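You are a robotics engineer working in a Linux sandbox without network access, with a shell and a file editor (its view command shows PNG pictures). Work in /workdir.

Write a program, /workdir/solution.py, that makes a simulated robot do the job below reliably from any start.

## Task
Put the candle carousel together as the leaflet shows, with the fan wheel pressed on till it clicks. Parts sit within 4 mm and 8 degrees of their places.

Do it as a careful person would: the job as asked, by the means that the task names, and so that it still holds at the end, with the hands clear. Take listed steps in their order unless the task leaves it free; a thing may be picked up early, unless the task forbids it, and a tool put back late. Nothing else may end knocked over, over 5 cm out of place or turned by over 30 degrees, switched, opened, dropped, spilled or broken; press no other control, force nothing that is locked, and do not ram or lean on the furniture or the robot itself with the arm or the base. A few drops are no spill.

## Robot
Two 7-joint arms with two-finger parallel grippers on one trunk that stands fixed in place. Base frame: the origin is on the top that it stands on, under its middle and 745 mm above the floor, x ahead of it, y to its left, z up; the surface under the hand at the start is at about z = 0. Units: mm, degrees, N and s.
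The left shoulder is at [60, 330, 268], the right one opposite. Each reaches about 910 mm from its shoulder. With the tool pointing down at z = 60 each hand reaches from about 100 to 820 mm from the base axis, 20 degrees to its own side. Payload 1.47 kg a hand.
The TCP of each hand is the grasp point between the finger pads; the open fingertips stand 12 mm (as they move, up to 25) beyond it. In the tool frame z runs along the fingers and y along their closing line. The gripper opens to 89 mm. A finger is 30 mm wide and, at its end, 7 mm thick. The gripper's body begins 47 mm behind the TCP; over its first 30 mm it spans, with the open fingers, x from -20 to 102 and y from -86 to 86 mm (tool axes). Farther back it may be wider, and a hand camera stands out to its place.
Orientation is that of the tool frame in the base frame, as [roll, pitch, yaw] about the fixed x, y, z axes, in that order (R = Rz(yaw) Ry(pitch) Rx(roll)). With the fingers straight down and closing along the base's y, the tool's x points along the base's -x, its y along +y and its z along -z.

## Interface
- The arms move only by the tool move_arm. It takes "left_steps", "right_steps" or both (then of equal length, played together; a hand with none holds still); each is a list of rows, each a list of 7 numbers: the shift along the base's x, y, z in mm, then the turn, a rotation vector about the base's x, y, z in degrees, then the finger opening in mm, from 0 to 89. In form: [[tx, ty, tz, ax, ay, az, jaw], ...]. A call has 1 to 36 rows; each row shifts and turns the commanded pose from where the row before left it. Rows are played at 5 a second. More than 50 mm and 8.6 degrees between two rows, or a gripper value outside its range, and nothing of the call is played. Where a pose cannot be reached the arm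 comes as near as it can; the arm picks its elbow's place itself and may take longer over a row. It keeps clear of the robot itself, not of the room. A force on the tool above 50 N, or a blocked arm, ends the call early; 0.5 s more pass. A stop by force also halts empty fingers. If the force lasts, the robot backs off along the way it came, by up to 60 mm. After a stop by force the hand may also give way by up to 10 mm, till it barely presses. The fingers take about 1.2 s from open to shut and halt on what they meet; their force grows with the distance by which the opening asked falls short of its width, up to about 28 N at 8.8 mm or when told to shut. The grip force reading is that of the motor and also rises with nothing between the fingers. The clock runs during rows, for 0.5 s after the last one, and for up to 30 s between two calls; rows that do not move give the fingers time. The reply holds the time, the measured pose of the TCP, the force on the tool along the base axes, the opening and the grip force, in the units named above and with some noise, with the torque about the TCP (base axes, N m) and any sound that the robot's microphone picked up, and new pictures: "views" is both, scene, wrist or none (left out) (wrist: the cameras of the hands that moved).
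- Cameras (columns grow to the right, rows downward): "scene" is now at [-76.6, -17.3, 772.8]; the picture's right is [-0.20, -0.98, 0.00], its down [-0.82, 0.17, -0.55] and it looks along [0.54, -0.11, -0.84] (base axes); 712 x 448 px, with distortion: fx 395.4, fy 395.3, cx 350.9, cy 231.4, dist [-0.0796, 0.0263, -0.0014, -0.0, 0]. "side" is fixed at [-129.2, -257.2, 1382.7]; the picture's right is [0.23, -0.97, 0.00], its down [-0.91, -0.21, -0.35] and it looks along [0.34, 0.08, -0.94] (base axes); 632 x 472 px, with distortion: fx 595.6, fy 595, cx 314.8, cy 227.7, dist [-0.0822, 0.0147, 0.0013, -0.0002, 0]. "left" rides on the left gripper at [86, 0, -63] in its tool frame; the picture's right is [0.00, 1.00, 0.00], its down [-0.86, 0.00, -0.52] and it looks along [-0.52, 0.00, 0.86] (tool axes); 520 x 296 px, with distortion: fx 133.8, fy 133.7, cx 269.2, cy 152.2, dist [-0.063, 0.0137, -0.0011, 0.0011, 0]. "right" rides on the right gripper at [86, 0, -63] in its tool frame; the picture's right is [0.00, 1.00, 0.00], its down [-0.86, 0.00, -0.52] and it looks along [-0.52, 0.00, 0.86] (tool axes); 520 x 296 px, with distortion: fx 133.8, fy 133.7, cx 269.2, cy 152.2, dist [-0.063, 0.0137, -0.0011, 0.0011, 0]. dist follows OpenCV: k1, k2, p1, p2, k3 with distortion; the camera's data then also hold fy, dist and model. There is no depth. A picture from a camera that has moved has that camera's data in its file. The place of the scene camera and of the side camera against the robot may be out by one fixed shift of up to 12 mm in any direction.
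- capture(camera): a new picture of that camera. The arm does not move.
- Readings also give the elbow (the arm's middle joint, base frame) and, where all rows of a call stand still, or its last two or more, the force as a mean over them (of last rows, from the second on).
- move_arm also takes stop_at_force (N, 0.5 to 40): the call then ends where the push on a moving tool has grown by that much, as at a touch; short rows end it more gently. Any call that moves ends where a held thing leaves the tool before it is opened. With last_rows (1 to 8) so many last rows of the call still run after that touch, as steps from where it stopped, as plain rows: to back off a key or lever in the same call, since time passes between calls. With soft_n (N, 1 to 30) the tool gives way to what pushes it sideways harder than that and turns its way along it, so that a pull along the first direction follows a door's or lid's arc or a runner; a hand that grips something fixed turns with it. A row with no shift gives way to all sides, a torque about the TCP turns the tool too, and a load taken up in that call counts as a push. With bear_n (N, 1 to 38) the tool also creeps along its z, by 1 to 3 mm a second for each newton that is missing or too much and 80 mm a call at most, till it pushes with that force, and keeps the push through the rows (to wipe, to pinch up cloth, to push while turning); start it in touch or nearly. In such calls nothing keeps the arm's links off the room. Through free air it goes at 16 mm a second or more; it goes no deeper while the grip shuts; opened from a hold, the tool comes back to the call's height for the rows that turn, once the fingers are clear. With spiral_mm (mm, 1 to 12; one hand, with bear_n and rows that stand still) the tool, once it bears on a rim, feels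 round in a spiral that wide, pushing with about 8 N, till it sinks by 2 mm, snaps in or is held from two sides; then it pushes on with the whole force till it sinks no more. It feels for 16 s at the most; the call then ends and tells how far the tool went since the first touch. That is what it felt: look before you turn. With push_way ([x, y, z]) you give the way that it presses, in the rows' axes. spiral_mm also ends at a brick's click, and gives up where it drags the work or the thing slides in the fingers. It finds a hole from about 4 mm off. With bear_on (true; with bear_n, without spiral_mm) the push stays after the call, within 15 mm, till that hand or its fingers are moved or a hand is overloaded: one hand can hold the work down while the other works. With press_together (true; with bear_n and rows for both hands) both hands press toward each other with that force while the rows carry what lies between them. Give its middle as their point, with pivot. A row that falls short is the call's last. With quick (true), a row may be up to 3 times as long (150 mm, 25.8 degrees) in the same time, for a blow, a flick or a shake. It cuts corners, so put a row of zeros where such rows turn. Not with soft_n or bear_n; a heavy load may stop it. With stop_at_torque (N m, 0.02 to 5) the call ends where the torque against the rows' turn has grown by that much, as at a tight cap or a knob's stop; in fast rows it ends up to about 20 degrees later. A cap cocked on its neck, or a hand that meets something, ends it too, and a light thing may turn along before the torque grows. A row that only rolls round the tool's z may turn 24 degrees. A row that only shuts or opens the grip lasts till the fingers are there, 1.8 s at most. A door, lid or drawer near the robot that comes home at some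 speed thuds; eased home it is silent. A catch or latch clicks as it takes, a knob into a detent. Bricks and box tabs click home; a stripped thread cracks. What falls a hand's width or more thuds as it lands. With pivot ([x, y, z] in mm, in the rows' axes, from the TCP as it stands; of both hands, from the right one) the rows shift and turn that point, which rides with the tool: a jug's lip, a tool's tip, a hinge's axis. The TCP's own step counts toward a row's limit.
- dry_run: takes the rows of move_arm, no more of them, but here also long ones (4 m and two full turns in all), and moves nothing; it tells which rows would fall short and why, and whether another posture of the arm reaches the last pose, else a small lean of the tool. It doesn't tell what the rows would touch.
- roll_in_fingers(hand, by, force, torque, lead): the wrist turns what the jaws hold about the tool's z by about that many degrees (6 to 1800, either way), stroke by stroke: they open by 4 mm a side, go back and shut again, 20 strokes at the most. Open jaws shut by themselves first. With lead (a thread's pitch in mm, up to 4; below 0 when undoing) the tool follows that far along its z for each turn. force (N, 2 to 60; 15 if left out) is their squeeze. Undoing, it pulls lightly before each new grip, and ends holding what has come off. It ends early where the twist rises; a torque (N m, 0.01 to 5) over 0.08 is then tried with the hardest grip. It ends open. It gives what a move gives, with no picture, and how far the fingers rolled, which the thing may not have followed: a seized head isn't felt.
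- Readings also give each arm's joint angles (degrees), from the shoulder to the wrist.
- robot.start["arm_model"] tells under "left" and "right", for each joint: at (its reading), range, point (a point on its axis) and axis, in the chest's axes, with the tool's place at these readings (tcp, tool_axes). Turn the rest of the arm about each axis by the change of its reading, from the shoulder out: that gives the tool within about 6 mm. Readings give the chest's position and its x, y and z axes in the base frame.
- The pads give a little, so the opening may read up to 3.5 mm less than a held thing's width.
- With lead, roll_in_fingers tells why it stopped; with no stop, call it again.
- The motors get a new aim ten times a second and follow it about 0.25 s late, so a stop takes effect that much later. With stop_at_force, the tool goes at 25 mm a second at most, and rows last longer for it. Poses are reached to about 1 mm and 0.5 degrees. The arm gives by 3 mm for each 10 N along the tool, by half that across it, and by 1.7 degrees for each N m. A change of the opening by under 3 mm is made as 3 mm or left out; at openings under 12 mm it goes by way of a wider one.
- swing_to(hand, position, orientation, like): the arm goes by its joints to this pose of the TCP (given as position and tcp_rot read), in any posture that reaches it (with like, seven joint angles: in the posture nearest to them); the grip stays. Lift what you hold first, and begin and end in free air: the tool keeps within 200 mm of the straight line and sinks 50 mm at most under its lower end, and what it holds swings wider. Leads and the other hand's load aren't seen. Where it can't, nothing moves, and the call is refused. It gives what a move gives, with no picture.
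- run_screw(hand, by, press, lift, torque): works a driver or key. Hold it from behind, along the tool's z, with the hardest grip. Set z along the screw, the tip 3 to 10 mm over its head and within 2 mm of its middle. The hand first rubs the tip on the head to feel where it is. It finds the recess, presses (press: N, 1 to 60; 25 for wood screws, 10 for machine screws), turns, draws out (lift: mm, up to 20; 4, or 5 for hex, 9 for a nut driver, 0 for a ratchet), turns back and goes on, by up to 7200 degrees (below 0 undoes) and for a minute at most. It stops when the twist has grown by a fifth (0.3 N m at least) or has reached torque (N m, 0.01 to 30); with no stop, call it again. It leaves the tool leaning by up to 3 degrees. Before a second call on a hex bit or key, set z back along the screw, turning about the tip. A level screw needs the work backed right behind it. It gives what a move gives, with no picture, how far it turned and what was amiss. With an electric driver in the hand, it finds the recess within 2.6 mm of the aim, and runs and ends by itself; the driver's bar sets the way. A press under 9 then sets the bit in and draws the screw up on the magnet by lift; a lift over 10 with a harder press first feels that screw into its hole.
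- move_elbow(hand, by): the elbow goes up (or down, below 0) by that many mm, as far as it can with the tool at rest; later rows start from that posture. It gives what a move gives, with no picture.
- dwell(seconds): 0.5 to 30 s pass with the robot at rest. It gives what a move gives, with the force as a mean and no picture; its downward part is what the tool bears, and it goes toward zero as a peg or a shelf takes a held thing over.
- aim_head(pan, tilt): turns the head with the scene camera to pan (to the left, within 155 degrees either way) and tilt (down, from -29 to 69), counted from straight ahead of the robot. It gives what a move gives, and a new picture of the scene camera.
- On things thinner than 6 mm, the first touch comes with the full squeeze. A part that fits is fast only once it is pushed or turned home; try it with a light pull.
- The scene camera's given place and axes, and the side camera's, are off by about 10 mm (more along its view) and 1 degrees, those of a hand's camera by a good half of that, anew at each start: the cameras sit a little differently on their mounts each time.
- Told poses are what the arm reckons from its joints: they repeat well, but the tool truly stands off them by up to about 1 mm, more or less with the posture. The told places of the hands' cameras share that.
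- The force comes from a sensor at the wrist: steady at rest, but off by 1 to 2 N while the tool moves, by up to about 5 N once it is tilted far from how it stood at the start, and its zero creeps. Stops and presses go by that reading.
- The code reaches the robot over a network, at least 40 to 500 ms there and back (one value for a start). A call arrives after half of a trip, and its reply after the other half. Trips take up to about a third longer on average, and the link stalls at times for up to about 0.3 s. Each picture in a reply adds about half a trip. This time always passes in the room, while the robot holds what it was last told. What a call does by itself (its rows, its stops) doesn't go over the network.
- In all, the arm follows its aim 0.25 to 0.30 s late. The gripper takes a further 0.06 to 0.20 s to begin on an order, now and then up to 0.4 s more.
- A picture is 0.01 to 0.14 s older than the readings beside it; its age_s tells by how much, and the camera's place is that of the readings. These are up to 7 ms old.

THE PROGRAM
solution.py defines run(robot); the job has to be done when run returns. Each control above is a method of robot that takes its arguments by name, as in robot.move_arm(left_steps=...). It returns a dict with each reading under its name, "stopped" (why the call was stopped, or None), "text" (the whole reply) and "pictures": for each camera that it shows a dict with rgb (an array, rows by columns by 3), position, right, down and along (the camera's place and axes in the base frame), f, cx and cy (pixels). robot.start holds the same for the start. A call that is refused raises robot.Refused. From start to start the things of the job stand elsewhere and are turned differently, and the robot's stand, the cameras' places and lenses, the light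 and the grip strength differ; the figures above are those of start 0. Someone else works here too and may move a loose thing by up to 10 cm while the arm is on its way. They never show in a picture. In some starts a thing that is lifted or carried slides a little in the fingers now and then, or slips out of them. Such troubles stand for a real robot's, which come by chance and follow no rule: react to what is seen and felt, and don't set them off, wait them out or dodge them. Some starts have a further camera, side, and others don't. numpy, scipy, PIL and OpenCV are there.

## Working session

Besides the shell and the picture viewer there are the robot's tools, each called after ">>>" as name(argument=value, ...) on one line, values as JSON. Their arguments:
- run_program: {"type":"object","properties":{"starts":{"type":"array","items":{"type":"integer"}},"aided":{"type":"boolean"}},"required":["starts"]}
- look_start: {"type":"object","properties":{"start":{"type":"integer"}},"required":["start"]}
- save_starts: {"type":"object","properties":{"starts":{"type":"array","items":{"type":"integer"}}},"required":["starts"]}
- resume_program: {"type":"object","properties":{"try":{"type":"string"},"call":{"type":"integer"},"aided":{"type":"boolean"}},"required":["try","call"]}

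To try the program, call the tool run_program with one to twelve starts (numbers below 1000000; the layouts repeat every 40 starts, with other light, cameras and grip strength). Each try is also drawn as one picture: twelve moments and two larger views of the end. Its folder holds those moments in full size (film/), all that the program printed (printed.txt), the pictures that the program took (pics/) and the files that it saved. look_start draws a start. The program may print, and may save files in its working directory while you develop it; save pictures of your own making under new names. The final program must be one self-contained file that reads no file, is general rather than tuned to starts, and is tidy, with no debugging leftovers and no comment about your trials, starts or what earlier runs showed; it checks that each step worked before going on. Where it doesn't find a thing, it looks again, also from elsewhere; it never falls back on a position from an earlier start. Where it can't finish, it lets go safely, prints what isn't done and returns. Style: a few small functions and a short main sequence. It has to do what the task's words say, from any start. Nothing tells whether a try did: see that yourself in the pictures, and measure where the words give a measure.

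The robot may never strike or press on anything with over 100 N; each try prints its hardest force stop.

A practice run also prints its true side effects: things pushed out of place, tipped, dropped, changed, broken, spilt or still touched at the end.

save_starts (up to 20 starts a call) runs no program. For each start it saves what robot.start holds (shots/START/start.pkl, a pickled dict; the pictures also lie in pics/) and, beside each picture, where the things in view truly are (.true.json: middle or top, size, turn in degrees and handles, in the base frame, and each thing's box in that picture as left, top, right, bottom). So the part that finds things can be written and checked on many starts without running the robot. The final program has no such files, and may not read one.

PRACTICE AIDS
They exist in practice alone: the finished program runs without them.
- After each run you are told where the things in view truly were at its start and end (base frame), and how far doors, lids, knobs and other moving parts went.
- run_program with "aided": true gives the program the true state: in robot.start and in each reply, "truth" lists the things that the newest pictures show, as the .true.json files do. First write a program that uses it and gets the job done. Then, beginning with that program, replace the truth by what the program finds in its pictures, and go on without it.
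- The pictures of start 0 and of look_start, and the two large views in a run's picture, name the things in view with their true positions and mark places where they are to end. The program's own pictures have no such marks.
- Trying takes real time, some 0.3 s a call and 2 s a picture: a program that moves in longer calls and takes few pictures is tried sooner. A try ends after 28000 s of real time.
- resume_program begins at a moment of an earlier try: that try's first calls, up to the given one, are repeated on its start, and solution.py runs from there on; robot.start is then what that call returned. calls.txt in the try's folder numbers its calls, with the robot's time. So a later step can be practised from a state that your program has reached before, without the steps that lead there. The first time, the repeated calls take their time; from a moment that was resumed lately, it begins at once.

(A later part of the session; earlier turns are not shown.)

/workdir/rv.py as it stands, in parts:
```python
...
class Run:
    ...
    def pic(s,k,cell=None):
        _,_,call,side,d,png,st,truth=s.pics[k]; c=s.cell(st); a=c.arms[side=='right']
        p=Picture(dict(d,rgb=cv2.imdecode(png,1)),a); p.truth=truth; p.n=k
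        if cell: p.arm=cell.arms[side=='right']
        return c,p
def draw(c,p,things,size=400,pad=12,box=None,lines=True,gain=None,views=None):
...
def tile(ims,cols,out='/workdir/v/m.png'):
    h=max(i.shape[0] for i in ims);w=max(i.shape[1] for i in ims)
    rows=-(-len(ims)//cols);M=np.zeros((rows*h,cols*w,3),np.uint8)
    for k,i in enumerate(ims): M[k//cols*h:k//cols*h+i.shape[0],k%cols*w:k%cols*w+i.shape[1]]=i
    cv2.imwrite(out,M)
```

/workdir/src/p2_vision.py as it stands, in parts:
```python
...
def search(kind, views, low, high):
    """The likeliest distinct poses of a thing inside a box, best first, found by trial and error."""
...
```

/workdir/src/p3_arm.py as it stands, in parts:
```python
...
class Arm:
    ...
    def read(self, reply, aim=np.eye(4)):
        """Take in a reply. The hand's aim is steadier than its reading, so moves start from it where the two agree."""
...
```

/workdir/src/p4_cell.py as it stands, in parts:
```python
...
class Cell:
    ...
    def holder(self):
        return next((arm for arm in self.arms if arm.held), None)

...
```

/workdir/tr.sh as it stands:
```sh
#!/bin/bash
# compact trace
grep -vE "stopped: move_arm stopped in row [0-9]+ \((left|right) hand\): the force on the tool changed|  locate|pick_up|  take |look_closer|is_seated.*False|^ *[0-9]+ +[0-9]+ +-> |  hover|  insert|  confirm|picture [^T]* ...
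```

>>> run_program(starts=[2,3,4,5,6,7,8,9], aided=true)

```text
start 2: the program ran to its end; ended at 2173 s after 1062 calls; force stops 0; side effects: none; picture: runs/021_start2/film.png
truly, at the start (base frame, mm): carousel base middle [326.0, -56.0, 9.0], turned -95.0 degrees; red turntable middle [392.0, 127.0, 87.0], turned -92.0 degrees; wooden fir middle [278.0, 379.0, 11.0], turned 31.0 degrees; wooden snowman middle [494.0, -10.0, 28.0], turned -105.0 degrees; wooden bell middle [467.0, 347.0, 25.0], turned 13.0 degrees; turned post middle [425.0, 221.0, 71.0], turned -92.0 degrees; red candle middle [289.0, 105.0, 41.0], turned -92.0 degrees; turned post middle [396.0, 277.0, 71.0], turned -92.0 degrees; red candle middle [291.0, 165.0, 41.0], turned -92.0 degrees; turned post middle [360.0, 223.0, 71.0], turned -92.0 degrees; red candle middle [293.0, 225.0, 41.0], turned -92.0 degrees; green crown piece middle [347.0, -253.0, 31.0], turned -30.0 degrees; fan vane middle [221.0, -434.0, 11.0], turned -78.0 degrees; fan vane middle [322.0, -525.0, 9.0], turned -133.0 degrees; fan vane middle [441.0, -521.0, 9.0], turned -24.0 degrees; fan vane middle [432.0, -402.0, 29.0], turned 90.0 degrees
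truly, at the end (base frame, mm): carousel base middle [326.0, -56.0, 9.0], turned -95.0 degrees; red turntable middle [327.0, -56.0, 84.0], turned -97.0 degrees; wooden fir middle [339.0, -84.0, 56.0], turned -77.0 degrees; wooden snowman middle [345.0, -31.0, 53.0], turned -162.0 degrees; wooden bell middle [296.0, -52.0, 49.0], turned -155.0 degrees; turned post middle [300.0, 2.0, 68.0], turned 8.0 degrees; red candle middle [244.0, -48.0, 41.0], turned 133.0 degrees; turned post middle [390.0, -61.0, 68.0], turned -42.0 degrees; red candle middle [375.0, 12.0, 41.0], turned 16.0 degrees; turned post middle [289.0, -108.0, 68.0], turned -172.0 degrees; red candle middle [362.0, -131.0, 41.0], turned -80.0 degrees; green crown piece middle [341.0, -57.0, 123.0], turned -95.0 degrees; fan vane middle [272.0, -15.0, 181.0], turned 143.0 degrees; fan vane middle [382.0, -96.0, 181.0], turned -36.0 degrees; fan vane middle [334.0, 12.0, 181.0], turned 84.0 degrees; fan vane middle [265.0, -83.0, 181.0], turned -156.0 degrees
Trouble: the fir is not seen in the fingers
Trouble: the fir is not seen in the fingers
Trouble: the vane is not seen in the fingers
Trouble: the vane is not seen in the fingers
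Trouble: the vane is not seen in the fingers
Trouble: the vane is not where it was
The carousel is complete.
calls 1062 pics 217 real 1634 cpu 280 built 19

start 3: the program ran to its end; ended at 2586 s after 1366 calls; force stops 0; side effects: none; picture: runs/021_start3/film.png
truly, at the start (base frame, mm): carousel base middle [325.0, -46.0, 9.0], turned -88.0 degrees; red turntable middle [470.0, 130.0, 87.0], turned -90.0 degrees; wooden fir middle [240.0, 108.0, 31.0], turned 169.0 degrees; wooden snowman middle [459.0, 357.0, 28.0], turned -36.0 degrees; wooden bell middle [301.0, 324.0, 25.0], turned 162.0 degrees; turned post middle [500.0, 225.0, 71.0], turned -90.0 degrees; red candle middle [368.0, 105.0, 41.0], turned -90.0 degrees; turned post middle [470.0, 280.0, 71.0], turned -90.0 degrees; red candle middle [368.0, 165.0, 41.0], turned -90.0 degrees; turned post middle [435.0, 225.0, 71.0], turned -90.0 degrees; red candle middle [368.0, 225.0, 41.0], turned -90.0 degrees; green crown piece middle [330.0, -238.0, 31.0], turned -31.0 degrees; fan vane middle [225.0, -376.0, 10.0], turned -174.0 degrees; fan vane middle [354.0, -504.0, 9.0], turned 5.0 degrees; fan vane middle [368.0, -387.0, 29.0], turned 89.0 degrees; fan vane middle [412.0, -388.0, 29.0], turned 89.0 degrees
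truly, at the end (base frame, mm): carousel base middle [325.0, -47.0, 9.0], turned -88.0 degrees; red turntable middle [325.0, -47.0, 84.0], turned -90.0 degrees; wooden fir middle [341.0, -73.0, 56.0], turned -148.0 degrees; wooden snowman middle [341.0, -20.0, 53.0], turned -19.0 degrees; wooden bell middle [294.0, -46.0, 49.0], turned -105.0 degrees; turned post middle [389.0, -45.0, 68.0], turned -86.0 degrees; red candle middle [369.0, -118.0, 41.0], turned -92.0 degrees; turned post middle [295.0, -103.0, 68.0], turned 149.0 degrees; red candle middle [242.0, -49.0, 41.0], turned 103.0 degrees; turned post middle [292.0, 8.0, 68.0], turned 15.0 degrees; red candle middle [365.0, 27.0, 41.0], turned 33.0 degrees; green crown piece middle [319.0, -59.0, 123.0], turned 152.0 degrees; fan vane middle [385.0, -80.0, 181.0], turned -30.0 degrees; fan vane middle [325.0, 21.0, 181.0], turned 91.0 degrees; fan vane middle [327.0, -114.0, 181.0], turned -89.0 degrees; fan vane middle [267.0, -81.0, 181.0], turned -149.0 degrees
Trouble: there is no room to grip the vane
Trouble: the vane is not seen in the fingers
Trouble: the vane slipped out
Trouble: no vane is to be seen
Trouble: no vane is to be seen
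Trouble: no vane is to be seen
Trouble: no vane is to be seen
Trouble: no vane is to be seen
Trouble: no vane is to be seen
Trouble: no vane is to be seen
Trouble: no vane is to be seen
Trouble: there is no room to grip the vane
The carousel is complete.
calls 1366 pics 391 real 1875 cpu 339 built 19

start 4: the program ran to its end; ended at 2325 s after 1028 calls; force stops 0; side effects: none; picture: runs/021_start4/film.png
truly, at the start (base frame, mm): carousel base middle [356.0, -69.0, 9.0], turned -178.0 degrees; red turntable middle [470.0, 130.0, 87.0], turned -90.0 degrees; wooden fir middle [555.0, 284.0, 31.0], turned 128.0 degrees; wooden snowman middle [251.0, 173.0, 28.0], turned 91.0 degrees; wooden bell middle [516.0, 43.0, 25.0], turned -8.0 degrees; turned post middle [500.0, 225.0, 71.0], turned -90.0 degrees; red candle middle [368.0, 105.0, 41.0], turned -90.0 degrees; turned post middle [470.0, 280.0, 71.0], turned -90.0 degrees; red candle middle [368.0, 165.0, 41.0], turned -90.0 degrees; turned post middle [435.0, 225.0, 71.0], turned -90.0 degrees; red candle middle [368.0, 225.0, 41.0], turned -90.0 degrees; green crown piece middle [347.0, -253.0, 31.0], turned -30.0 degrees; fan vane middle [251.0, -468.0, 11.0], turned 76.0 degrees; fan vane middle [344.0, -402.0, 29.0], turned 90.0 degrees; fan vane middle [225.0, -246.0, 9.0], turned 79.0 degrees; fan vane middle [377.0, -489.0, 9.0], turned 174.0 degrees
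truly, at the end (base frame, mm): carousel base middle [356.0, -70.0, 9.0], turned -178.0 degrees; red turntable middle [356.0, -70.0, 84.0], turned -57.0 degrees; wooden fir middle [383.0, -84.0, 56.0], turned 124.0 degrees; wooden snowman middle [354.0, -39.0, 53.0], turned -69.0 degrees; wooden bell middle [330.0, -86.0, 49.0], turned -36.0 degrees; turned post middle [357.0, -134.0, 68.0], turned -103.0 degrees; red candle middle [428.0, -109.0, 41.0], turned -82.0 degrees; turned post middle [299.0, -40.0, 68.0], turned 97.0 degrees; red candle middle [285.0, -113.0, 41.0], turned 163.0 degrees; turned post middle [410.0, -36.0, 68.0], turned -136.0 degrees; red candle middle [353.0, 13.0, 41.0], turned 16.0 degrees; green crown piece middle [356.0, -84.0, 123.0], turned -179.0 degrees; fan vane middle [251.0, -468.0, 11.0], turned 76.0 degrees; fan vane middle [324.0, -129.0, 181.0], turned -119.0 degrees; fan vane middle [288.0, -72.0, 181.0], turned -179.0 degrees; fan vane middle [388.0, -10.0, 181.0], turned 62.0 degrees
Trouble: the crown slipped out
Trouble: there is no room to grip the vane
Trouble: there is no room to grip the vane
Trouble: there is no room to grip the vane
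Trouble: there is no room to grip the vane
Trouble: there is no room to grip the vane
Trouble: there is no room to grip the vane
Trouble: there is no room to grip the vane
Trouble: there is no room to grip the vane
Trouble: there is no room to grip the vane
Trouble: there is no room to grip the vane
Trouble: there is no room to grip the vane
Trouble: there is no room to grip the vane
Trouble: there is no room to grip the vane
Trouble: there is no room to grip the vane
Trouble: there is no room to grip the vane
Trouble: there is no room to grip the vane
Trouble: there is no room to grip the vane
Not done: vane, finial
calls 1028 pics 206 real 1592 cpu 247 built 17

start 5: the program ran to its end; ended at 2282 s after 1180 calls; force stops 0; side effects: none; picture: runs/021_start5/film.png
truly, at the start (base frame, mm): carousel base middle [318.0, -107.0, 9.0], turned -93.0 degrees; red turntable middle [189.0, 111.0, 77.0], turned -1.0 degrees; wooden fir middle [352.0, 296.0, 31.0], turned 152.0 degrees; wooden snowman middle [546.0, 249.0, 11.0], turned -58.0 degrees; wooden bell middle [401.0, 282.0, 25.0], turned -44.0 degrees; turned post middle [450.0, 175.0, 71.0], turned -90.0 degrees; red candle middle [318.0, 55.0, 41.0], turned -90.0 degrees; turned post middle [420.0, 230.0, 71.0], turned -90.0 degrees; red candle middle [318.0, 115.0, 41.0], turned -90.0 degrees; turned post middle [385.0, 175.0, 71.0], turned -90.0 degrees; red candle middle [318.0, 175.0, 41.0], turned -90.0 degrees; green crown piece middle [297.0, -303.0, 31.0], turned -30.0 degrees; fan vane middle [250.0, -452.0, 29.0], turned 90.0 degrees; fan vane middle [172.0, -451.0, 9.0], turned 76.0 degrees; fan vane middle [333.0, -474.0, 30.0], turned -74.0 degrees; fan vane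 middle [228.0, -569.0, 9.0], turned -47.0 degrees
truly, at the end (base frame, mm): carousel base middle [318.0, -107.0, 9.0], turned -93.0 degrees; red turntable middle [318.0, -107.0, 84.0], turned -95.0 degrees; wooden fir middle [331.0, -135.0, 56.0], turned 18.0 degrees; wooden snowman middle [336.0, -82.0, 53.0], turned 160.0 degrees; wooden bell middle [287.0, -105.0, 49.0], turned -160.0 degrees; turned post middle [382.0, -111.0, 68.0], turned -91.0 degrees; red candle middle [235.0, -103.0, 41.0], turned 127.0 degrees; turned post middle [283.0, -161.0, 68.0], turned 145.0 degrees; red candle middle [363.0, -37.0, 41.0], turned 18.0 degrees; turned post middle [289.0, -50.0, 68.0], turned 17.0 degrees; red candle middle [355.0, -181.0, 41.0], turned -93.0 degrees; green crown piece middle [332.0, -109.0, 123.0], turned -93.0 degrees; fan vane middle [262.0, -70.0, 181.0], turned 146.0 degrees; fan vane middle [659.0, 307.0, 11.0], turned 61.0 degrees; fan vane middle [313.0, -175.0, 181.0], turned -94.0 degrees; fan vane middle [374.0, -145.0, 181.0], turned -34.0 degrees
Trouble: the fingers missed the turntable: they stood at 22 mm
Trouble: the fingers missed the turntable: they stood at 22 mm
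Trouble: the fingers missed the turntable: they stood at 22 mm
Trouble: the left hand did not get to its place
Trouble: no free way for the left hand
Trouble: no free way for the left hand
Trouble: no free way for the left hand
Trouble: the vane is not seen in the fingers
Trouble: the fingers missed the vane: they stood at 0 mm
Trouble: no free way for the left hand
Trouble: there is no room to grip the vane
Trouble: there is no room to grip the vane
Trouble: there is no room to grip the vane
Trouble: there is no room to grip the vane
Trouble: there is no room to grip the vane
Trouble: there is no room to grip the vane
Trouble: there is no room to grip the vane
Trouble: there is no room to grip the vane
Trouble: there is no room to grip the vane
Trouble: there is no room to grip the vane
Not done: vane, finial
calls 1180 pics 213 real 1618 cpu 265 built 17

start 6: the program ran to its end; ended at 2813 s after 1377 calls; force stops 0; side effects: none; picture: runs/021_start6/film.png
truly, at the start (base frame, mm): carousel base middle [299.0, -57.0, 9.0], turned 87.0 degrees; red turntable middle [470.0, 130.0, 87.0], turned -90.0 degrees; wooden fir middle [451.0, 42.0, 31.0], turned 45.0 degrees; wooden snowman middle [247.0, 179.0, 28.0], turned -49.0 degrees; wooden bell middle [453.0, 376.0, 25.0], turned -31.0 degrees; turned post middle [500.0, 225.0, 71.0], turned -90.0 degrees; red candle middle [368.0, 105.0, 41.0], turned -90.0 degrees; turned post middle [470.0, 280.0, 71.0], turned -90.0 degrees; red candle middle [368.0, 165.0, 41.0], turned -90.0 degrees; turned post middle [435.0, 225.0, 71.0], turned -90.0 degrees; red candle middle [368.0, 225.0, 41.0], turned -90.0 degrees; green crown piece middle [347.0, -253.0, 31.0], turned -30.0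 degrees; fan vane middle [452.0, -515.0, 9.0], turned 174.0 degrees; fan vane middle [213.0, -441.0, 9.0], turned 108.0 degrees; fan vane middle [388.0, -402.0, 29.0], turned 90.0 degrees; fan vane middle [432.0, -402.0, 29.0], turned 90.0 degrees
truly, at the end (base frame, mm): carousel base middle [299.0, -57.0, 9.0], turned 87.0 degrees; red turntable middle [299.0, -57.0, 84.0], turned -152.0 degrees; wooden fir middle [330.0, -58.0, 56.0], turned -147.0 degrees; wooden snowman middle [284.0, -30.0, 53.0], turned 143.0 degrees; wooden bell middle [283.0, -83.0, 49.0], turned -177.0 degrees; turned post middle [235.0, -54.0, 68.0], turned 74.0 degrees; red candle middle [382.0, -62.0, 41.0], turned -47.0 degrees; turned post middle [328.0, -114.0, 68.0], turned -67.0 degrees; red candle middle [262.0, 17.0, 41.0], turned 45.0 degrees; turned post middle [334.0, -3.0, 68.0], turned -51.0 degrees; red candle middle [253.0, -127.0, 41.0], turned -155.0 degrees; green crown piece middle [285.0, -57.0, 123.0], turned 87.0 degrees; fan vane middle [303.0, 10.0, 188.0], turned 87.0 degrees; fan vane middle [242.0, -21.0, 181.0], turned 147.0 degrees; fan vane middle [239.0, -88.0, 181.0], turned -153.0 degrees; fan vane middle [295.0, -125.0, 181.0], turned -93.0 degrees
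Trouble: the fingers missed the wheel: they stood at 0 mm
Trouble: the vane is not seen in the fingers
Trouble: the left hand was held up: None
Trouble: the vane slipped out
Trouble: no free way for the left hand
Trouble: no free way for the left hand
Trouble: no free way for the left hand
Trouble: the vane is not seen in the fingers
Trouble: there is no room to grip the vane
Trouble: the vane is not seen in the fingers
Trouble: there is no room to grip the vane
Trouble: there is no room to grip the vane
Trouble: no free way for the right hand
Trouble: no free way for the right hand
Trouble: no free way for the right hand
Trouble: no vane is to be seen
Trouble: no vane is to be seen
Trouble: no vane is to be seen
Trouble: no vane is to be seen
Not done: vane, finial
calls 1377 pics 297 real 1873 cpu 274 built 17

start 7: the program ran to its end; ended at 1910 s after 975 calls; force stops 0; side effects: none; picture: runs/021_start7/film.png
truly, at the start (base frame, mm): carousel base middle [298.0, -98.0, 9.0], turned -91.0 degrees; red turntable middle [420.0, 80.0, 87.0], turned -90.0 degrees; wooden fir middle [164.0, 2.0, 31.0], turned -103.0 degrees; wooden snowman middle [212.0, 111.0, 28.0], turned 31.0 degrees; wooden bell middle [403.0, 307.0, 25.0], turned 178.0 degrees; turned post middle [450.0, 175.0, 71.0], turned -90.0 degrees; red candle middle [318.0, 55.0, 41.0], turned -90.0 degrees; turned post middle [420.0, 230.0, 71.0], turned -90.0 degrees; red candle middle [318.0, 115.0, 41.0], turned -90.0 degrees; turned post middle [385.0, 175.0, 71.0], turned -90.0 degrees; red candle middle [318.0, 175.0, 41.0], turned -90.0 degrees; green crown piece middle [285.0, -302.0, 31.0], turned -30.0 degrees; fan vane middle [176.0, -534.0, 11.0],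 turned -15.0 degrees; fan vane middle [310.0, -579.0, 9.0], turned -74.0 degrees; fan vane middle [326.0, -452.0, 29.0], turned 90.0 degrees; fan vane middle [559.0, -437.0, 9.0], turned 44.0 degrees
truly, at the end (base frame, mm): carousel base middle [298.0, -98.0, 9.0], turned -91.0 degrees; red turntable middle [299.0, -98.0, 84.0], turned -91.0 degrees; wooden fir middle [314.0, -125.0, 56.0], turned -100.0 degrees; wooden snowman middle [315.0, -71.0, 53.0], turned -147.0 degrees; wooden bell middle [268.0, -97.0, 49.0], turned -31.0 degrees; turned post middle [265.0, -153.0, 68.0], turned -149.0 degrees; red candle middle [339.0, -171.0, 41.0], turned -97.0 degrees; turned post middle [362.0, -99.0, 68.0], turned -166.0 degrees; red candle middle [215.0, -96.0, 41.0], turned 116.0 degrees; turned post middle [267.0, -42.0, 68.0], turned 79.0 degrees; red candle middle [341.0, -26.0, 41.0], turned 24.0 degrees; green crown piece middle [291.0, -109.0, 123.0], turned 149.0 degrees; fan vane middle [236.0, 346.0, 11.0], turned -128.0 degrees; fan vane middle [241.0, -62.0, 181.0], turned 149.0 degrees; fan vane middle [297.0, -165.0, 181.0], turned -92.0 degrees; fan vane middle [301.0, -29.0, 181.0], turned 88.0 degrees
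Trouble: no free way for the right hand
Trouble: stopped (right hand): the held thing left the tool; the commanded pose is now the measured one
Trouble: the vane is not seen in the fingers
Trouble: the left hand was held up: None
Trouble: the vane is not seen in the fingers
Trouble: there is no room to grip the vane
Trouble: there is no room to grip the vane
Trouble: there is no room to grip the vane
Trouble: there is no room to grip the vane
Trouble: there is no room to grip the vane
Trouble: there is no room to grip the vane
Trouble: there is no room to grip the vane
Trouble: there is no room to grip the vane
Trouble: there is no room to grip the vane
Trouble: there is no room to grip the vane
Trouble: there is no room to grip the vane
Trouble: there is no room to grip the vane
Trouble: there is no room to grip the vane
Not done: vane, finial
calls 975 pics 189 real 1438 cpu 214 built 16

start 8: the program ran to its end; ended at 321 s after 134 calls; force stops 0; side effects: none; picture: runs/021_start8/film.png
truly, at the start (base frame, mm): carousel base middle [295.0, -110.0, 9.0], turned -90.0 degrees; red turntable middle [404.0, 85.0, 87.0], turned -90.0 degrees; wooden fir middle [426.0, -36.0, 31.0], turned 95.0 degrees; wooden snowman middle [243.0, 310.0, 28.0], turned -110.0 degrees; wooden bell middle [329.0, 302.0, 25.0], turned 163.0 degrees; turned post middle [433.0, 180.0, 71.0], turned -90.0 degrees; red candle middle [302.0, 60.0, 41.0], turned -90.0 degrees; turned post middle [403.0, 235.0, 71.0], turned -90.0 degrees; red candle middle [302.0, 120.0, 41.0], turned -90.0 degrees; turned post middle [368.0, 180.0, 71.0], turned -90.0 degrees; red candle middle [301.0, 180.0, 41.0], turned -90.0 degrees; green crown piece middle [267.0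, -290.0, 31.0], turned -31.0 degrees; fan vane middle [346.0, -578.0, 9.0], turned -113.0 degrees; fan vane middle [306.0, -439.0, 29.0], turned 89.0 degrees; fan vane middle [350.0, -440.0, 29.0], turned 89.0 degrees; fan vane middle [408.0, -470.0, 29.0], turned 90.0 degrees
truly, at the end (base frame, mm): carousel base middle [295.0, -110.0, 9.0], turned -90.0 degrees; red turntable middle [295.0, -110.0, 84.0], turned -89.0 degrees; wooden fir middle [311.0, -136.0, 56.0], turned 166.0 degrees; wooden snowman middle [243.0, 310.0, 28.0], turned -110.0 degrees; wooden bell middle [329.0, 302.0, 25.0], turned 163.0 degrees; turned post middle [433.0, 180.0, 71.0], turned -90.0 degrees; red candle middle [302.0, 60.0, 41.0], turned -90.0 degrees; turned post middle [403.0, 235.0, 71.0], turned -90.0 degrees; red candle middle [302.0, 120.0, 41.0], turned -90.0 degrees; turned post middle [368.0, 180.0, 71.0], turned -90.0 degrees; red candle middle [301.0, 180.0, 41.0], turned -90.0 degrees; green crown piece middle [267.0, -290.0, 31.0], turned -31.0 degrees; fan vane middle [161.0, -435.0, 15.0], turned -7.0 degrees; fan vane middle [346.0, -578.0, 9.0], turned -113.0 degrees; fan vane middle [306.0, -439.0, 29.0], turned 89.0 degrees; fan vane middle [350.0, -440.0, 29.0], turned 89.0 degrees
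Trouble: no free way for the right hand
Trouble: no free way for the right hand
Trouble: no free way for the right hand
Trouble: no free way for the right hand
Trouble: no free way for the right hand
Trouble: no free way for the right hand
Trouble: no free way for the right hand
Trouble: no free way for the right hand
Trouble: no free way for the right hand
Trouble: no free way for the right hand
Trouble: no free way for the right hand
Trouble: no free way for the right hand
Trouble: no free way for the left hand
Trouble: no free way for the right hand
Not done: snowman, bell, post, crown, candle, wheel, vane, finial
calls 134 pics 34 real 299 cpu 58 built 2

start 9: the program ran to its end; ended at 2109 s after 1055 calls; force stops 0; side effects: none; picture: runs/021_start9/film.png
truly, at the start (base frame, mm): carousel base middle [281.0, -63.0, 9.0], turned -94.0 degrees; red turntable middle [525.0, 260.0, 80.0], turned -166.0 degrees; wooden fir middle [202.0, 345.0, 31.0], turned -77.0 degrees; wooden snowman middle [143.0, 133.0, 28.0], turned 92.0 degrees; wooden bell middle [124.0, 176.0, 25.0], turned 86.0 degrees; turned post middle [400.0, 225.0, 71.0], turned -90.0 degrees; red candle middle [268.0, 105.0, 41.0], turned -90.0 degrees; turned post middle [370.0, 280.0, 71.0], turned -90.0 degrees; red candle middle [268.0, 165.0, 41.0], turned -90.0 degrees; turned post middle [335.0, 225.0, 71.0], turned -90.0 degrees; red candle middle [268.0, 225.0, 41.0], turned -90.0 degrees; green crown piece middle [247.0, -253.0, 31.0], turned -30.0 degrees; fan vane middle [200.0, -402.0, 29.0], turned 90.0 degrees; fan vane middle [129.0, -459.0, 9.0], turned 79.0 degrees; fan vane middle [288.0, -402.0, 29.0], turned 90.0 degrees; fan vane middle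 [285.0, -528.0, 9.0], turned -118.0 degrees
truly, at the end (base frame, mm): carousel base middle [281.0, -63.0, 9.0], turned -94.0 degrees; red turntable middle [282.0, -63.0, 84.0], turned 145.0 degrees; wooden fir middle [295.0, -91.0, 56.0], turned -112.0 degrees; wooden snowman middle [299.0, -37.0, 53.0], turned -171.0 degrees; wooden bell middle [251.0, -60.0, 49.0], turned -26.0 degrees; turned post middle [345.0, -68.0, 68.0], turned -99.0 degrees; red candle middle [199.0, -56.0, 41.0], turned 137.0 degrees; turned post middle [245.0, -116.0, 68.0], turned 157.0 degrees; red candle middle [318.0, -138.0, 41.0], turned -80.0 degrees; turned post middle [253.0, -5.0, 68.0], turned 23.0 degrees; red candle middle [328.0, 6.0, 41.0], turned -14.0 degrees; green crown piece middle [296.0, -64.0, 123.0], turned -94.0 degrees; fan vane middle [221.0, -92.0, 181.0], turned -154.0 degrees; fan vane middle [357.0, 412.0, 10.0], turned -165.0 degrees; fan vane middle [226.0, -24.0, 181.0], turned 146.0 degrees; fan vane middle [287.0, 5.0, 181.0], turned 86.0 degrees
Trouble: the fir slipped out
Trouble: there is no room to grip the fir
Trouble: no free way for the right hand
Trouble: no free way for the right hand
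Trouble: no free way for the right hand
Trouble: there is no room to grip the vane
Trouble: no free way for the right hand
Trouble: there is no room to grip the vane
Trouble: no free way for the right hand
Trouble: there is no room to grip the vane
Trouble: no free way for the right hand
Trouble: there is no room to grip the vane
Trouble: no free way for the right hand
Trouble: there is no room to grip the vane
Trouble: no free way for the right hand
Trouble: there is no room to grip the vane
Trouble: no free way for the right hand
Trouble: there is no room to grip the vane
Not done: vane, finial
calls 1055 pics 226 real 1720 cpu 465 built 17
```

```bash
cd /workdir; cat > st.py <<'E'
import re,sys,glob,collections
res=collections.defaultdict(list); conf=collections.defaultdict(list)
for d in sorted(glob.glob(f'/workdir/runs/{sys.argv[1]}_*')):
    L=open(d+'/trace.txt').read().split('\n'); cur=None
    for l in L:
        m=re.search(r' insert [LR]( [LR])? (\w+)',l)
        if m: cur=[]; res[m[2]].append((d.split('start')[1],bool(m[1]),cur)); kind=m[2]
        if ' lower ' in l and '->' in l: cur.append(float(l.split()[-1]))
        if ' confirm ' in l and '!!' not in l: conf[kind].append('?')
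        if 'is_seated' in l and l.startswith(l[:10]+'    ') and conf[kind] and conf[kind][-1]=='?': conf[kind][-1]=re.search(r's(\d\.\d\d)',l)[1][1:]+l.split()[-1][0]
for k,v in res.items():
    print(k,'pecks',' '.join(str(len(c))+('' if two else '*') for n,two,c in v),'| h',min(c[-1] for _,_,c in v if c),max(c[-1] for _,_,c in v if c)); print('    ',' '.join(conf[k]))
E
python st.py 021; grep -h "cpu {" runs/021_start2/trace.txt runs/021_start7/trace.txt | cut -c1-500; for n in 2 3 4 5 6 7 9; do grep -m1 "mount vane" runs/021_start$n/trace.txt; done
```

```text
turntable pecks 1 1 1 1 1 1 1 1 | h -0.12 0.93
     ? .47T .48T .56T .59T .48T .52T .53T
fir pecks 1 1 1 1 1 1 1 6 3 | h -1.7 6.5
     .51T .65T .52T .59T .51T .58T .43T .65T
snowman pecks 1 1 1 1 1 1 1 | h -2.13 -0.07
     ? ? ? ? ? ? ?
bell pecks 2 2 1 1 1 1 1 | h -0.35 0.72
     .63T .64T .66T .60T .58T .67T .66T
post pecks 1 1 1 1 1 1 1 1 1 1 1 1 2 1 1 1 1 1 1 1 1 | h -0.61 2.28
     ? .46T ? ? ? .44T ? ? ? ? .43T .45T ? .48T .47T .40T ? .46T ? .43T .42T
crown pecks 1 1 1 1 1 1 1 | h 0.19 0.49
     .56T .65T .64T .55T .53T .60T .66T
candle pecks 1 1 1 5 1 1 1 26 1 1 1 1 1 3 1 1 1 1 1 1 4 1 1 | h -0.64 1.71
     .59T .55T .62T .62T .68T .79T .62F .65F .66T .67T .60T .60T .73T .56F .62T .61T .58F .65T .55T .72T .64T .60T .81T
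wheel pecks 1 1 1 1 1 1 1 | h 1.37 1.89
     .69T .85T .82T .82T .79T .68T .81T
vane pecks 1 1 1 5 13 1 1 1 1 1 1 1 1 1 1 1 1 1 1 1 1 1 1 1 1 1 1 1 22 1 2 1 1 1 1 1 1 | h -0.98 3.36
     ? .56F .57T .68T ? .51T .48T .70F .54T .52T .67T .55F .76T .57T .65T .51T .45T .72T ? .66T .45T .43T .60T ? .60T .63T .58T .61T .44T .61T .55T .65T .46F .60T .56T .56T .79T
finial pecks 1 1 | h -0.05 1.39
     .41T .57T
1062 1634 cpu {'travel': 11, 'examine': 37, 'find_furniture': 8, 'calibrate': 3, 'find': 67, 'find_parts': 55, 'survey': 43, 'close_ups': 13, 'levelled': 0, 'look_closer': 29, 'locate': 55, 'is_seated': 0, 'plan_pick': 108, 'take': 3, 'pick_up': 111, 'watchers': 18, 'track': 7, 'measure_held': 4, 'hover': 33, 'lower': 0, 'insert': 3, 'confirm': 8, 'mount': 235, 'hand_over': 25, 'put_down': 1, 'press_wheel': 0}
 975 1438 cpu {'travel': 11, 'examine': 27, 'find_furniture': 9, 'calibrate': 3, 'find': 34, 'find_parts': 27, 'survey': 39, 'close_ups': 15, 'levelled': 0, 'look_closer': 29, 'locate': 29, 'is_seated': 0, 'plan_pick': 95, 'take': 3, 'pick_up': 97, 'watchers': 15, 'track': 5, 'measure_held': 4, 'hover': 27, 'lower': 0, 'insert': 2, 'confirm': 6, 'mount': 173, 'press_wheel': 0, 'hand_over': 12, 'put_down': 1}
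 608  974 mount vane
 529  764 mount vane
 685 1035 mount vane
 588  921 mount vane
 575  856 mount vane
 497  765 mount vane
 693 1182 mount vane
```

```bash
cd /workdir; for n in 2 3 4 5 6 7 9; do echo == $n; ./tr.sh 021_start$n | grep -E "TRUTH" | awk '{ if (match($0,/TRUTH \[[^]]*\] tilt [0-9]+\/[0-9]+/)) { s=substr($0,RSTART+7,RLENGTH-7); gsub(/[]\/]/," ",s); split(s,a," "); if (a[1]^2+a[2]^2+a[3]^2>12 || (a[5]-a[6])^2>30) print } }' | cut -c1-110 | head -14; done
```

```text
== 2
 771 1201 picture 171 L TRUTH [2.1 0.6 7.1] tilt 7/0
 772 1202 picture 172 R TRUTH [2.1 0.6 7.1] tilt 7/0
 772 1202 hold L w10.1 [1.1 0.2 1.8 0. 0. 0.1] TRUTH [1. 0.8 5.3] tilt 7/0
 777 1208 picture 173 L TRUTH [0.9 0.8 5.4] tilt 7/0
 778 1209 picture 174 R TRUTH [0.9 0.8 5.4] tilt 7/0
 778 1210 hold L w10.1 [1. 0.1 1.1 0. 0.2 0.1] TRUTH [-0.1 0.7 4.3] tilt 7/0
 861 1347 picture 185 R TRUTH [1.6 -1.3 2.9] tilt 58/60
== 3
 211 366 picture 49 L TRUTH [8.5 0. 6.7] tilt 6/0
 212 368 picture 50 R TRUTH [8.5 0. 6.7] tilt 6/0
 399 595 hold L w14.0 [-0.5 0.3 0.4 0.1 0.5 0. ] TRUTH [2.8 2.1 0.5] tilt 1/0
 705 1018 picture 154 R TRUTH [1.5 1. 5. ] tilt 56/56
 705 1018 hold R w12.7 [0. 0.2 0. 0. 0. 0. ] TRUTH [1.5 0.8 5. ] tilt 56/56
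 712 1025 picture 155 L TRUTH [1.5 0.8 5. ] tilt 56/56
 752 1074 hold R w12.3 [-0.3 0.8 0.2 -13. 0. 7.5] TRUTH [0.3 -2.6 0.9] tilt 30/20
 767 1105 hold R w14.4 [-0.3 0.1 0. 0. 0.1 0.2] TRUTH [-0. -2.8 2.9] tilt 31/34
 775 1119 picture 166 R TRUTH [1.1 -2.8 2.8] tilt 1/0
 776 1120 picture 167 L TRUTH [1.1 -2.8 2.8] tilt 1/0
== 4
== 5
== 6
1085 1509 hold L w14.1 [0.3 0.7 -1.1 14.8 0.1 -2.6] TRUTH [2.8 0.9 3.3] tilt 49/64
1090 1519 picture 191 L TRUTH [2.7 1.1 3.8] tilt 45/54
1090 1520 hold L w13.1 [0.3 0.6 0. 0. 0. 0. ] TRUTH [2.5 0.5 3.8] tilt 45/54
1096 1525 picture 192 R TRUTH [2.5 0.5 3.8] tilt 45/54
1099 1529 hold R w10.9 [-0.1 2.3 -1. 0.4 0.6 0.2] TRUTH [2. 0.5 1.6] tilt 46/54
1125 1569 hold R w10.2 [-1.6 0.1 0. -15. 0. 0.4] TRUTH [2. 0.3 -6.5] tilt 157/17
1132 1582 picture 198 R TRUTH [1.6 0.6 -6.1] tilt 177/0
1133 1584 picture 199 L TRUTH [1.6 0.6 -6.1] tilt 177/0
1133 1584 hold R w9.9 [1.4 1.2 0.7 0.1 -1.2 0.1] TRUTH [0.2 0.6 -5.4] tilt 177/1
== 7
 696 1053 hold R w1.6 [-1.6 -1.5 0.2 -15. 0.2 0.3] TRUTH [3.5 0.9 -1.3] tilt 88/91
 702 1062 picture 137 R TRUTH [3. 0.5 -1.8] tilt 63/66
 702 1062 hold R w1.6 [-0. 0.7 0. 0. 0. 0. ] TRUTH [3.1 0.2 -1.8] tilt 63/66
 739 1111 picture 141 R TRUTH [-5.9 2.3 -1.9] tilt 104/103
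== 9
 288 729 picture 70 L TRUTH [-2. 0.2 4.2] tilt 5/0
 289 730 picture 71 R TRUTH [-2. 0.2 4.2] tilt 5/0
 617 1081 hold L w14.0 [-0.3 0.1 0. 0.4 0.2 107.6] TRUTH [0.1 0.7 11.5] tilt 2/0
 623 1091 picture 141 L TRUTH [-0. 0.7 11.5] tilt 2/0
 624 1092 picture 142 R TRUTH [-0. 0.7 11.5] tilt 2/0
 705 1198 hold R w10.4 [-0. 0.6 0.1 -15. 0. 0.1] TRUTH [-0. 0.5 0.6] tilt 7/15
1036 1696 picture 221 L TRUTH [3.2 0.3 6.3] tilt 3/0
1037 1697 picture 222 R TRUTH [3.2 0.3 6.3] tilt 3/0
```

```bash
cd /workdir
./tr.sh 021_start8 | sed -n '/mount fir/,$p' | head -32; echo; ./tr.sh 021_start2 | sed -n '/mount fir/,/mount snowman/p' | head -70
```

```text
 99 236 mount fir
 109 244 seen fir[426.4 -35. 1.2 0. 0. 27.7] s0.84
 109 259 plan -> cost 1.4 w22 tip[1.6 0. 20.8] z[-0.3 0. 0.9] lean 20 L
 115 266 fit take [-0.4 0.2 0. 0. 0. 0.1] 0.61
 118 269 hold L w21.2 [0.4 0.2 0.1 54.3 0. 149.3] TRUTH [0.8 0.8 0.9] tilt 0/0
 125 281 watchers L R
 126 283 picture 31 L TRUTH [0.7 0.2 1.4] tilt 1/0
 127 285 picture 32 R TRUTH [0.7 0.2 1.4] tilt 1/0
 127 285 carousel by turntable [-0.2 0.2 0.3]
 127 285 fit register [-0.3 0.4 0. 0. 0. 0. ] 0.69
 127 285 fit register [0.4 0.1 0. 0. 0. 0. ] 0.50
 127 285 hold L w21.2 [0. 0.8 0.3 0. 0. 0. ] TRUTH [0.7 1.1 1.1] tilt 1/0
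 127 285 measure_held L -> 0.18
 130 290 lower-> 0.09
 134 295 carousel by turntable [0.2 0.1 0.5]
 134 295 seen fir[311.2 -134.6 25.1 0. 0. -62. ] s0.43
 134 295 SEATED
 134 295 mount snowman
 134 295 !! travel no free way for the right hand
 134 295 !! close_ups no free way for the right hand
 134 295 !! locate no free way for the right hand
 134 295 !! mount no free way for the right hand
 134 295 mount snowman
 134 295 !! travel no free way for the right hand
 134 295 !! close_ups no free way for the right hand
 134 295 !! locate no free way for the right hand
 134 295 !! mount no free way for the right hand
 134 295 mount snowman
 134 295 !! travel no free way for the right hand
 134 295 !! close_ups no free way for the right hand
 134 295 !! locate no free way for the right hand
 134 295 !! mount no free way for the right hand

 107 259 mount fir
 115 269 find fir vane-> fir[289.5 356. 20. -108.7 -9. 25.6] s0.29
 115 269 seen fir[290. 351.1 17.6 -101.1 14.5 18.3] s0.41
 115 286 plan -> cost 4.8 w26 tip[-10.2 0. 12.9] z[-0.9 0. 0.3] lean 9 L
 120 296 fit take [0.3 0.2 0. 0. 0. 0.1] 0.42
 123 299 hold L w24.7 [0.2 0.2 0. 98.5 0.1 -35.8] TRUTH [-0.8 1.1 2. ] tilt 99/101
 124 300 hand_over L fir
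 128 314 picture 33 L TRUTH [-0.3 1.1 1. ] tilt 59/61
 128 314 measure_held L -> 0.11
 128 314 !! hand_over the fir is not seen in the fingers
 128 314 !! mount the fir is not seen in the fingers
 128 314 mount fir
 128 314 hand_over L fir
 131 324 picture 34 L TRUTH [-0.1 1.3 1.6] tilt 71/73
 131 324 measure_held L -> 0.10
 131 324 !! hand_over the fir is not seen in the fingers
 131 324 !! mount the fir is not seen in the fingers
 131 324 put_down L
 137 334 mount fir
 145 344 find fir vane-> fir[244.8 388.7 15.9 152.9 -80.7 85.6] s0.46
 145 344 seen fir[244.8 388.7 15.9 152.9 -80.7 85.6] s0.46
 153 352 find fir vane-> fir[244.2 389. 16.2 123.6 74.3 179.4] s0.48
 153 352 seen fir[244.2 389. 16.2 123.6 74.3 179.4] s0.48
 153 385 plan -> cost 4.7 w26 tip[8. 0. 8.] z[1. 0. 0.2] lean 19 L
 158 396 fit take [-0.1 0.1 0. 0. 0. 0.6] 0.31
 161 398 hold L w25.7 [0. 0.2 0. -13.2 0.1 1.7] TRUTH [-0.8 0.3 0.9] tilt 99/99
 162 400 hand_over L fir
 166 414 picture 40 L TRUTH [0. 0.2 0.8] tilt 34/33
 166 414 hold L w25.7 [-0.2 -1.2 0. 0. 0. 0. ] TRUTH [0.3 0.9 0.8] tilt 34/33
 166 414 measure_held L -> 0.57
 170 418 picture 41 R TRUTH [0.3 0.9 0.8] tilt 34/33
 170 419 fit take [-0. 0.2 -1.5 2.2 0.6 1. ] 0.60
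 173 422 hold R w17.5 [1.2 0.5 0.8 -5.9 -2.3 -13.7] TRUTH [1.2 0.7 0.3] tilt 34/35
 184 436 watchers R L
 185 437 picture 42 R TRUTH [-1.4 1.2 1.3] tilt 2/0
 186 438 picture 43 L TRUTH [-1.4 1.2 1.3] tilt 2/0
 186 438 carousel by turntable [-0. 0.9 0.5]
 186 438 fit register [-0.1 0.3 0. 0. 0. 0. ] 0.55
 186 438 fit register [-0.1 0.3 0. 0. 0. 0. ] 0.47
 186 439 hold R w15.6 [-0.8 0.3 0.7 0. 0.4 0. ] TRUTH [-0.6 1.5 0.6] tilt 2/1
 186 439 measure_held R -> 0.30
 189 443 lower-> 0.34
 193 447 carousel by turntable [-0.2 0.5 0.4]
 193 447 seen fir[339.8 -83.4 23.8 0. 0. -63.2] s0.51
 193 447 SEATED
 193 447 mount snowman
```

```bash
cd /workdir; cat > tv.sh <<'E'
#!/bin/bash
# very compact trace from a pattern on
./tr.sh $1 | sed -n "/$2/,\$p" | grep -vE "fit register|watchers [LR] [LR]|carousel by|!! (mount|locate|close_ups|take|hand_over|hover|sight) |picture" | sed -E 's/^ ([0-9]+) [0-9]+/\1/; s/measure_held/mh/; s/TRUTH/T/' | awk '/lower->/{printf "%s ",$NF; next} /mh [LR] ->/{printf "mh%s ",$NF; next} {print}' | cut -c1-125
E
chmod +x tv.sh; ./tv.sh 021_start2 "mount vane" | head -90
```

```text
608 mount vane
614 seen vane[432.4 -450.7 17.9 0. 0. 89.6] s0.83
614 plan -> cost 2.7 w10 tip[19. 0. 14.5] z[0. 0. -1.] lean 0 R
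618 fit take [-0.1 0.2 0. 0. 0. 0. ] 0.66
621 hold R w10.1 [0.2 0.1 0. 0. 0. 0. ] T [-0.9 0.4 2. ] tilt 0/0
630 hold R w10.1 [-0.4 0.6 0.3 0. 0.2 0.1] T [-0.5 -1. 1.7] tilt 0/0
mh0.31 2.19 637 seen vane[310. -63.4 169.8 0. 0. -156.5] s0.37
637 mount vane
643 seen vane[309.1 -62.9 169.4 0. 0. -155.6] s0.64
643 SEATED
643 mount vane
649 seen vane[476.3 -450.8 17.8 0. 0. 89.8] s0.81
649 plan -> cost 2.8 w10 tip[19. 0. 14.5] z[0. 0. -1.] lean 0 R
653 fit take [0. 0. 0. 0. 0. 0.2] 0.66
656 hold R w10.1 [0. 0. 0. 0. 0. 0.2] 
662 !! travel no free way for the left hand
662 !! travel no free way for the left hand
666 hold R w10.1 [-0.6 0.7 0.1 0. 0.3 0.1] 
mh0.33 1.54 673 seen vane[324.1 -78.9 163.6 -4.2 -2.5 -96.6] s0.56
673 mount vane
680 seen vane[325.4 -74.9 169.3 0. 0. -96.5] s0.74
680 SEATED
680 mount vane
688 seen vane[392.1 -512.7 2.8 -76.6 -4.8 -23.5] s0.72
688 plan -> cost 5.8 w12 tip[49.9 6.8 16. ] z[-0.2 1. 0. ] lean 5 R
693 fit take [-0.3 0.2 0. 0. 0. 0.3] 0.50
696 hold R w12.7 [-0.3 0.4 0.7 -14.8 0.1 2.3] T [0.3 1.8 0.4] tilt 91/92
697 hand_over R vane
702 hold R w13.2 [-0.3 0.4 0. 0. 0. 0. ] T [0.1 1.3 0.5] tilt 44/44
mh0.28 705 fit take [0.1 -1.5 1.1 -2.4 0.5 -1.8] 0.51
708 hold L w10.1 [-0.7 -1.7 0.3 2.4 0.3 1.9] T [0.4 1.3 1. ] tilt 44/47
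720 hold L w10.1 [0.3 0. 0.1 0. 0.2 0. ] T [0.1 0.4 1.7] tilt 2/0
mh0.29 1.37 726 seen vane[330.2 -35.4 169.6 0. 0. 84.2] s0.57
726 SEATED
726 mount vane
738 seen vane[199.3 -390.7 4.8 -80.5 -6.1 -75.9] s0.67
738 plan -> cost 6.4 w2 tip[86. -2.4 14.6] z[-0.3 0.8 0.5] lean 28 R
743 fit take [0.1 0.3 0. 0. 0. 0.4] 0.28
746 hold R w1.7 [0. 0.3 0.7 -14.2 0.2 4.9] T [0.2 0.7 0.5] tilt 93/95
747 hand_over R vane
752 hold R w1.7 [0. 0.4 0. 0. 0. 0. ] T [0.6 1.3 1. ] tilt 68/70
mh0.28 757 fit take [0.8 0.3 0.4 0.5 0.8 0.2] 0.42
760 hold L w10.1 [-0.8 0.6 0.2 0.2 0.6 0.7] T [0.6 1.1 0.3] tilt 68/70
772 hold L w10.1 [1.1 0.2 1.8 0. 0. 0.1] T [1. 0.8 5.3] tilt 7/0
mh0.30 9.73 778 hold L w10.1 [1. 0.1 1.1 0. 0.2 0.1] T [-0.1 0.7 4.3] tilt 7/0
mh0.29 8.60 8.52 8.45 2.91 797 seen vane[311.7 -42.9 168.7 0. 0. 143.9] s0.68
797 SEATED
797 mount vane
808 seen vane[593.7 -351.3 2.3 -76.2 -5.3 -98.7] s0.63
808 plan -> cost 6.2 w2 tip[85.5 -2.6 14.5] z[-0.2 0.9 0.5] lean 29 R
814 fit take [1.2 1.1 0. 0.1 0. 0.9] 0.59
818 hold R w1.7 [-1.3 -1.2 0.1 -14.8 0.4 3.3] 
819 hand_over R vane
mh0.09 823 mount vane
823 hand_over R vane
mh0.04 826 put_down R
836 mount vane
845 seen vane[346.2 -481. 5. -75.6 -3. -132.5] s0.66
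845 plan -> cost 6.1 w2 tip[84.5 -2.6 14.5] z[0.2 0.9 0.5] lean 32 R
852 fit take [0.9 0.7 0. 0. 0. 0.2] 0.63
855 hold R w1.7 [-1. 0.5 0.8 -14.8 0.1 -2.5] T [0.8 0.7 0. ] tilt 87/91
856 hand_over R vane
mh0.02 861 put_down R
866 mount vane
874 find vane vane-> vane[332.9 458.7 5. -41.2 7.5 -164.8] s0.83
874 seen vane[332.9 458.7 5. -41.2 7.5 -164.8] s0.83
874 plan -> cost 3.5 w10 tip[19. 0. 14.5] z[0. 0. -1.] lean 27 L
878 fit take [0.6 0.1 0. 0. 0. 0.9] 0.50
881 hold L w10.3 [0.6 0.9 0.1 -15.1 0.5 0.8] 
889 hold L w10.1 [-0.3 0.7 1.2 0. 0.2 0.1] 
mh0.27 10.87 895 hold L w10.1 [-0.1 0.4 0.2 0. 0.2 0. ] 
mh0.26 10.58 10.61 10.61 10.58 10.41 10.48 10.58 919 hold L w10.1 [-0.2 0.3 0.1 0. 0.2 0. ] 
mh0.25 10.54 10.04 10.24 10.14 0.20 937 seen vane[345.9 -47.2 169. 0. 0. 23.1] s0.39
937 mount vane
944 seen vane[346.3 -46.9 170. 0. 0. 23.6] s0.70
944 SEATED
944 mount vane
953 find vane vane-> vane[449.4 -615.1 5.2 -75.4 -6.3 81.2] s0.48
953 seen vane[449.4 -615.1 5.2 -75.4 -6.3 81.2] s0.48
953 plan -> cost 5.6 w2 tip[85. -2.6 14.5] z[0. 0.9 0.5] lean 30 R
958 fit take [-0.9 0.2 0. 0. 0. -2.1] 0.20
958 mount vane
967 seen vane[444.9 -615.1 8.4 -91.8 -5.9 75.6] s0.72
967 plan -> cost 5.2 w2 tip[85. -2.6 14.5] z[0. 0.9 0.5] lean 14 R
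972 fit take [0.1 0.1 0.1 0. 0. 0.2] 0.59
975 hold R w1.7 [0. 0.2 0.7 15. 0.1 0.2] T [0.1 -1.2 0.3] tilt 104/107
976 hand_over R vane
980 REFUSED swing_to it found no way there; nothing moved
984 REFUSED swing_to it found no way there; nothing moved
991 hold R w1.7 [0.3 0. 0. 0. 0. 0. ] T [0.5 -1. 0.2] tilt 54/56
```

```bash
cd /workdir; export OMP_NUM_THREADS=1; grep -E "^ *(82[0-6]|88[0-9]|89[0-5]|66[0-9]|67[0-3]) .*picture" runs/021_start2/trace.txt | cut -c1-90; cat > t.py <<'E'
from rv import *
R=Run('021_start2'); ims=[]
for k in (171,172,180,190,191,154,155,157):
    c,p=R.pic(k); h=c.holder().held if c.holder() else c.loose[-1]
    ims.append(draw(c,p,[h],400,pad=25))
tile(ims,4)
E
python t.py
```

```text
 665 1051     picture 151 R [323.1 -94.6 235.5 180.    0.1  83.9] 
 666 1052     picture 152 L [438.    6.2 312.1 179.7  59.7  47.1] 
 672 1065     picture 153 R [322.4 -94.6 248.  179.9   0.   83.9] 
 673 1066     picture 154 L [438.    6.1 312.1 179.7  59.7  47.1] 
 823 1282     picture 180 R [ 395.  -348.8  219.8 -121.2   -5.7    8.7] 
 826 1287     picture 181 R [ 452.9  102.5  192.9 -127.3    1.    -1.1] 
 888 1384     picture 189 L [ 364.1  -40.1  235.7 -179.9    0.  -156. ] 
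 889 1385     picture 190 R [ 394.2 -202.9  311.8  179.9   59.9  -87.2] 
 894 1393     picture 191 L [ 363.7  -39.   236.8 -179.9   -0.1 -156.1] 
 895 1394     picture 192 R [ 394.2 -203.   311.8  179.9   59.9  -87.2] 
```

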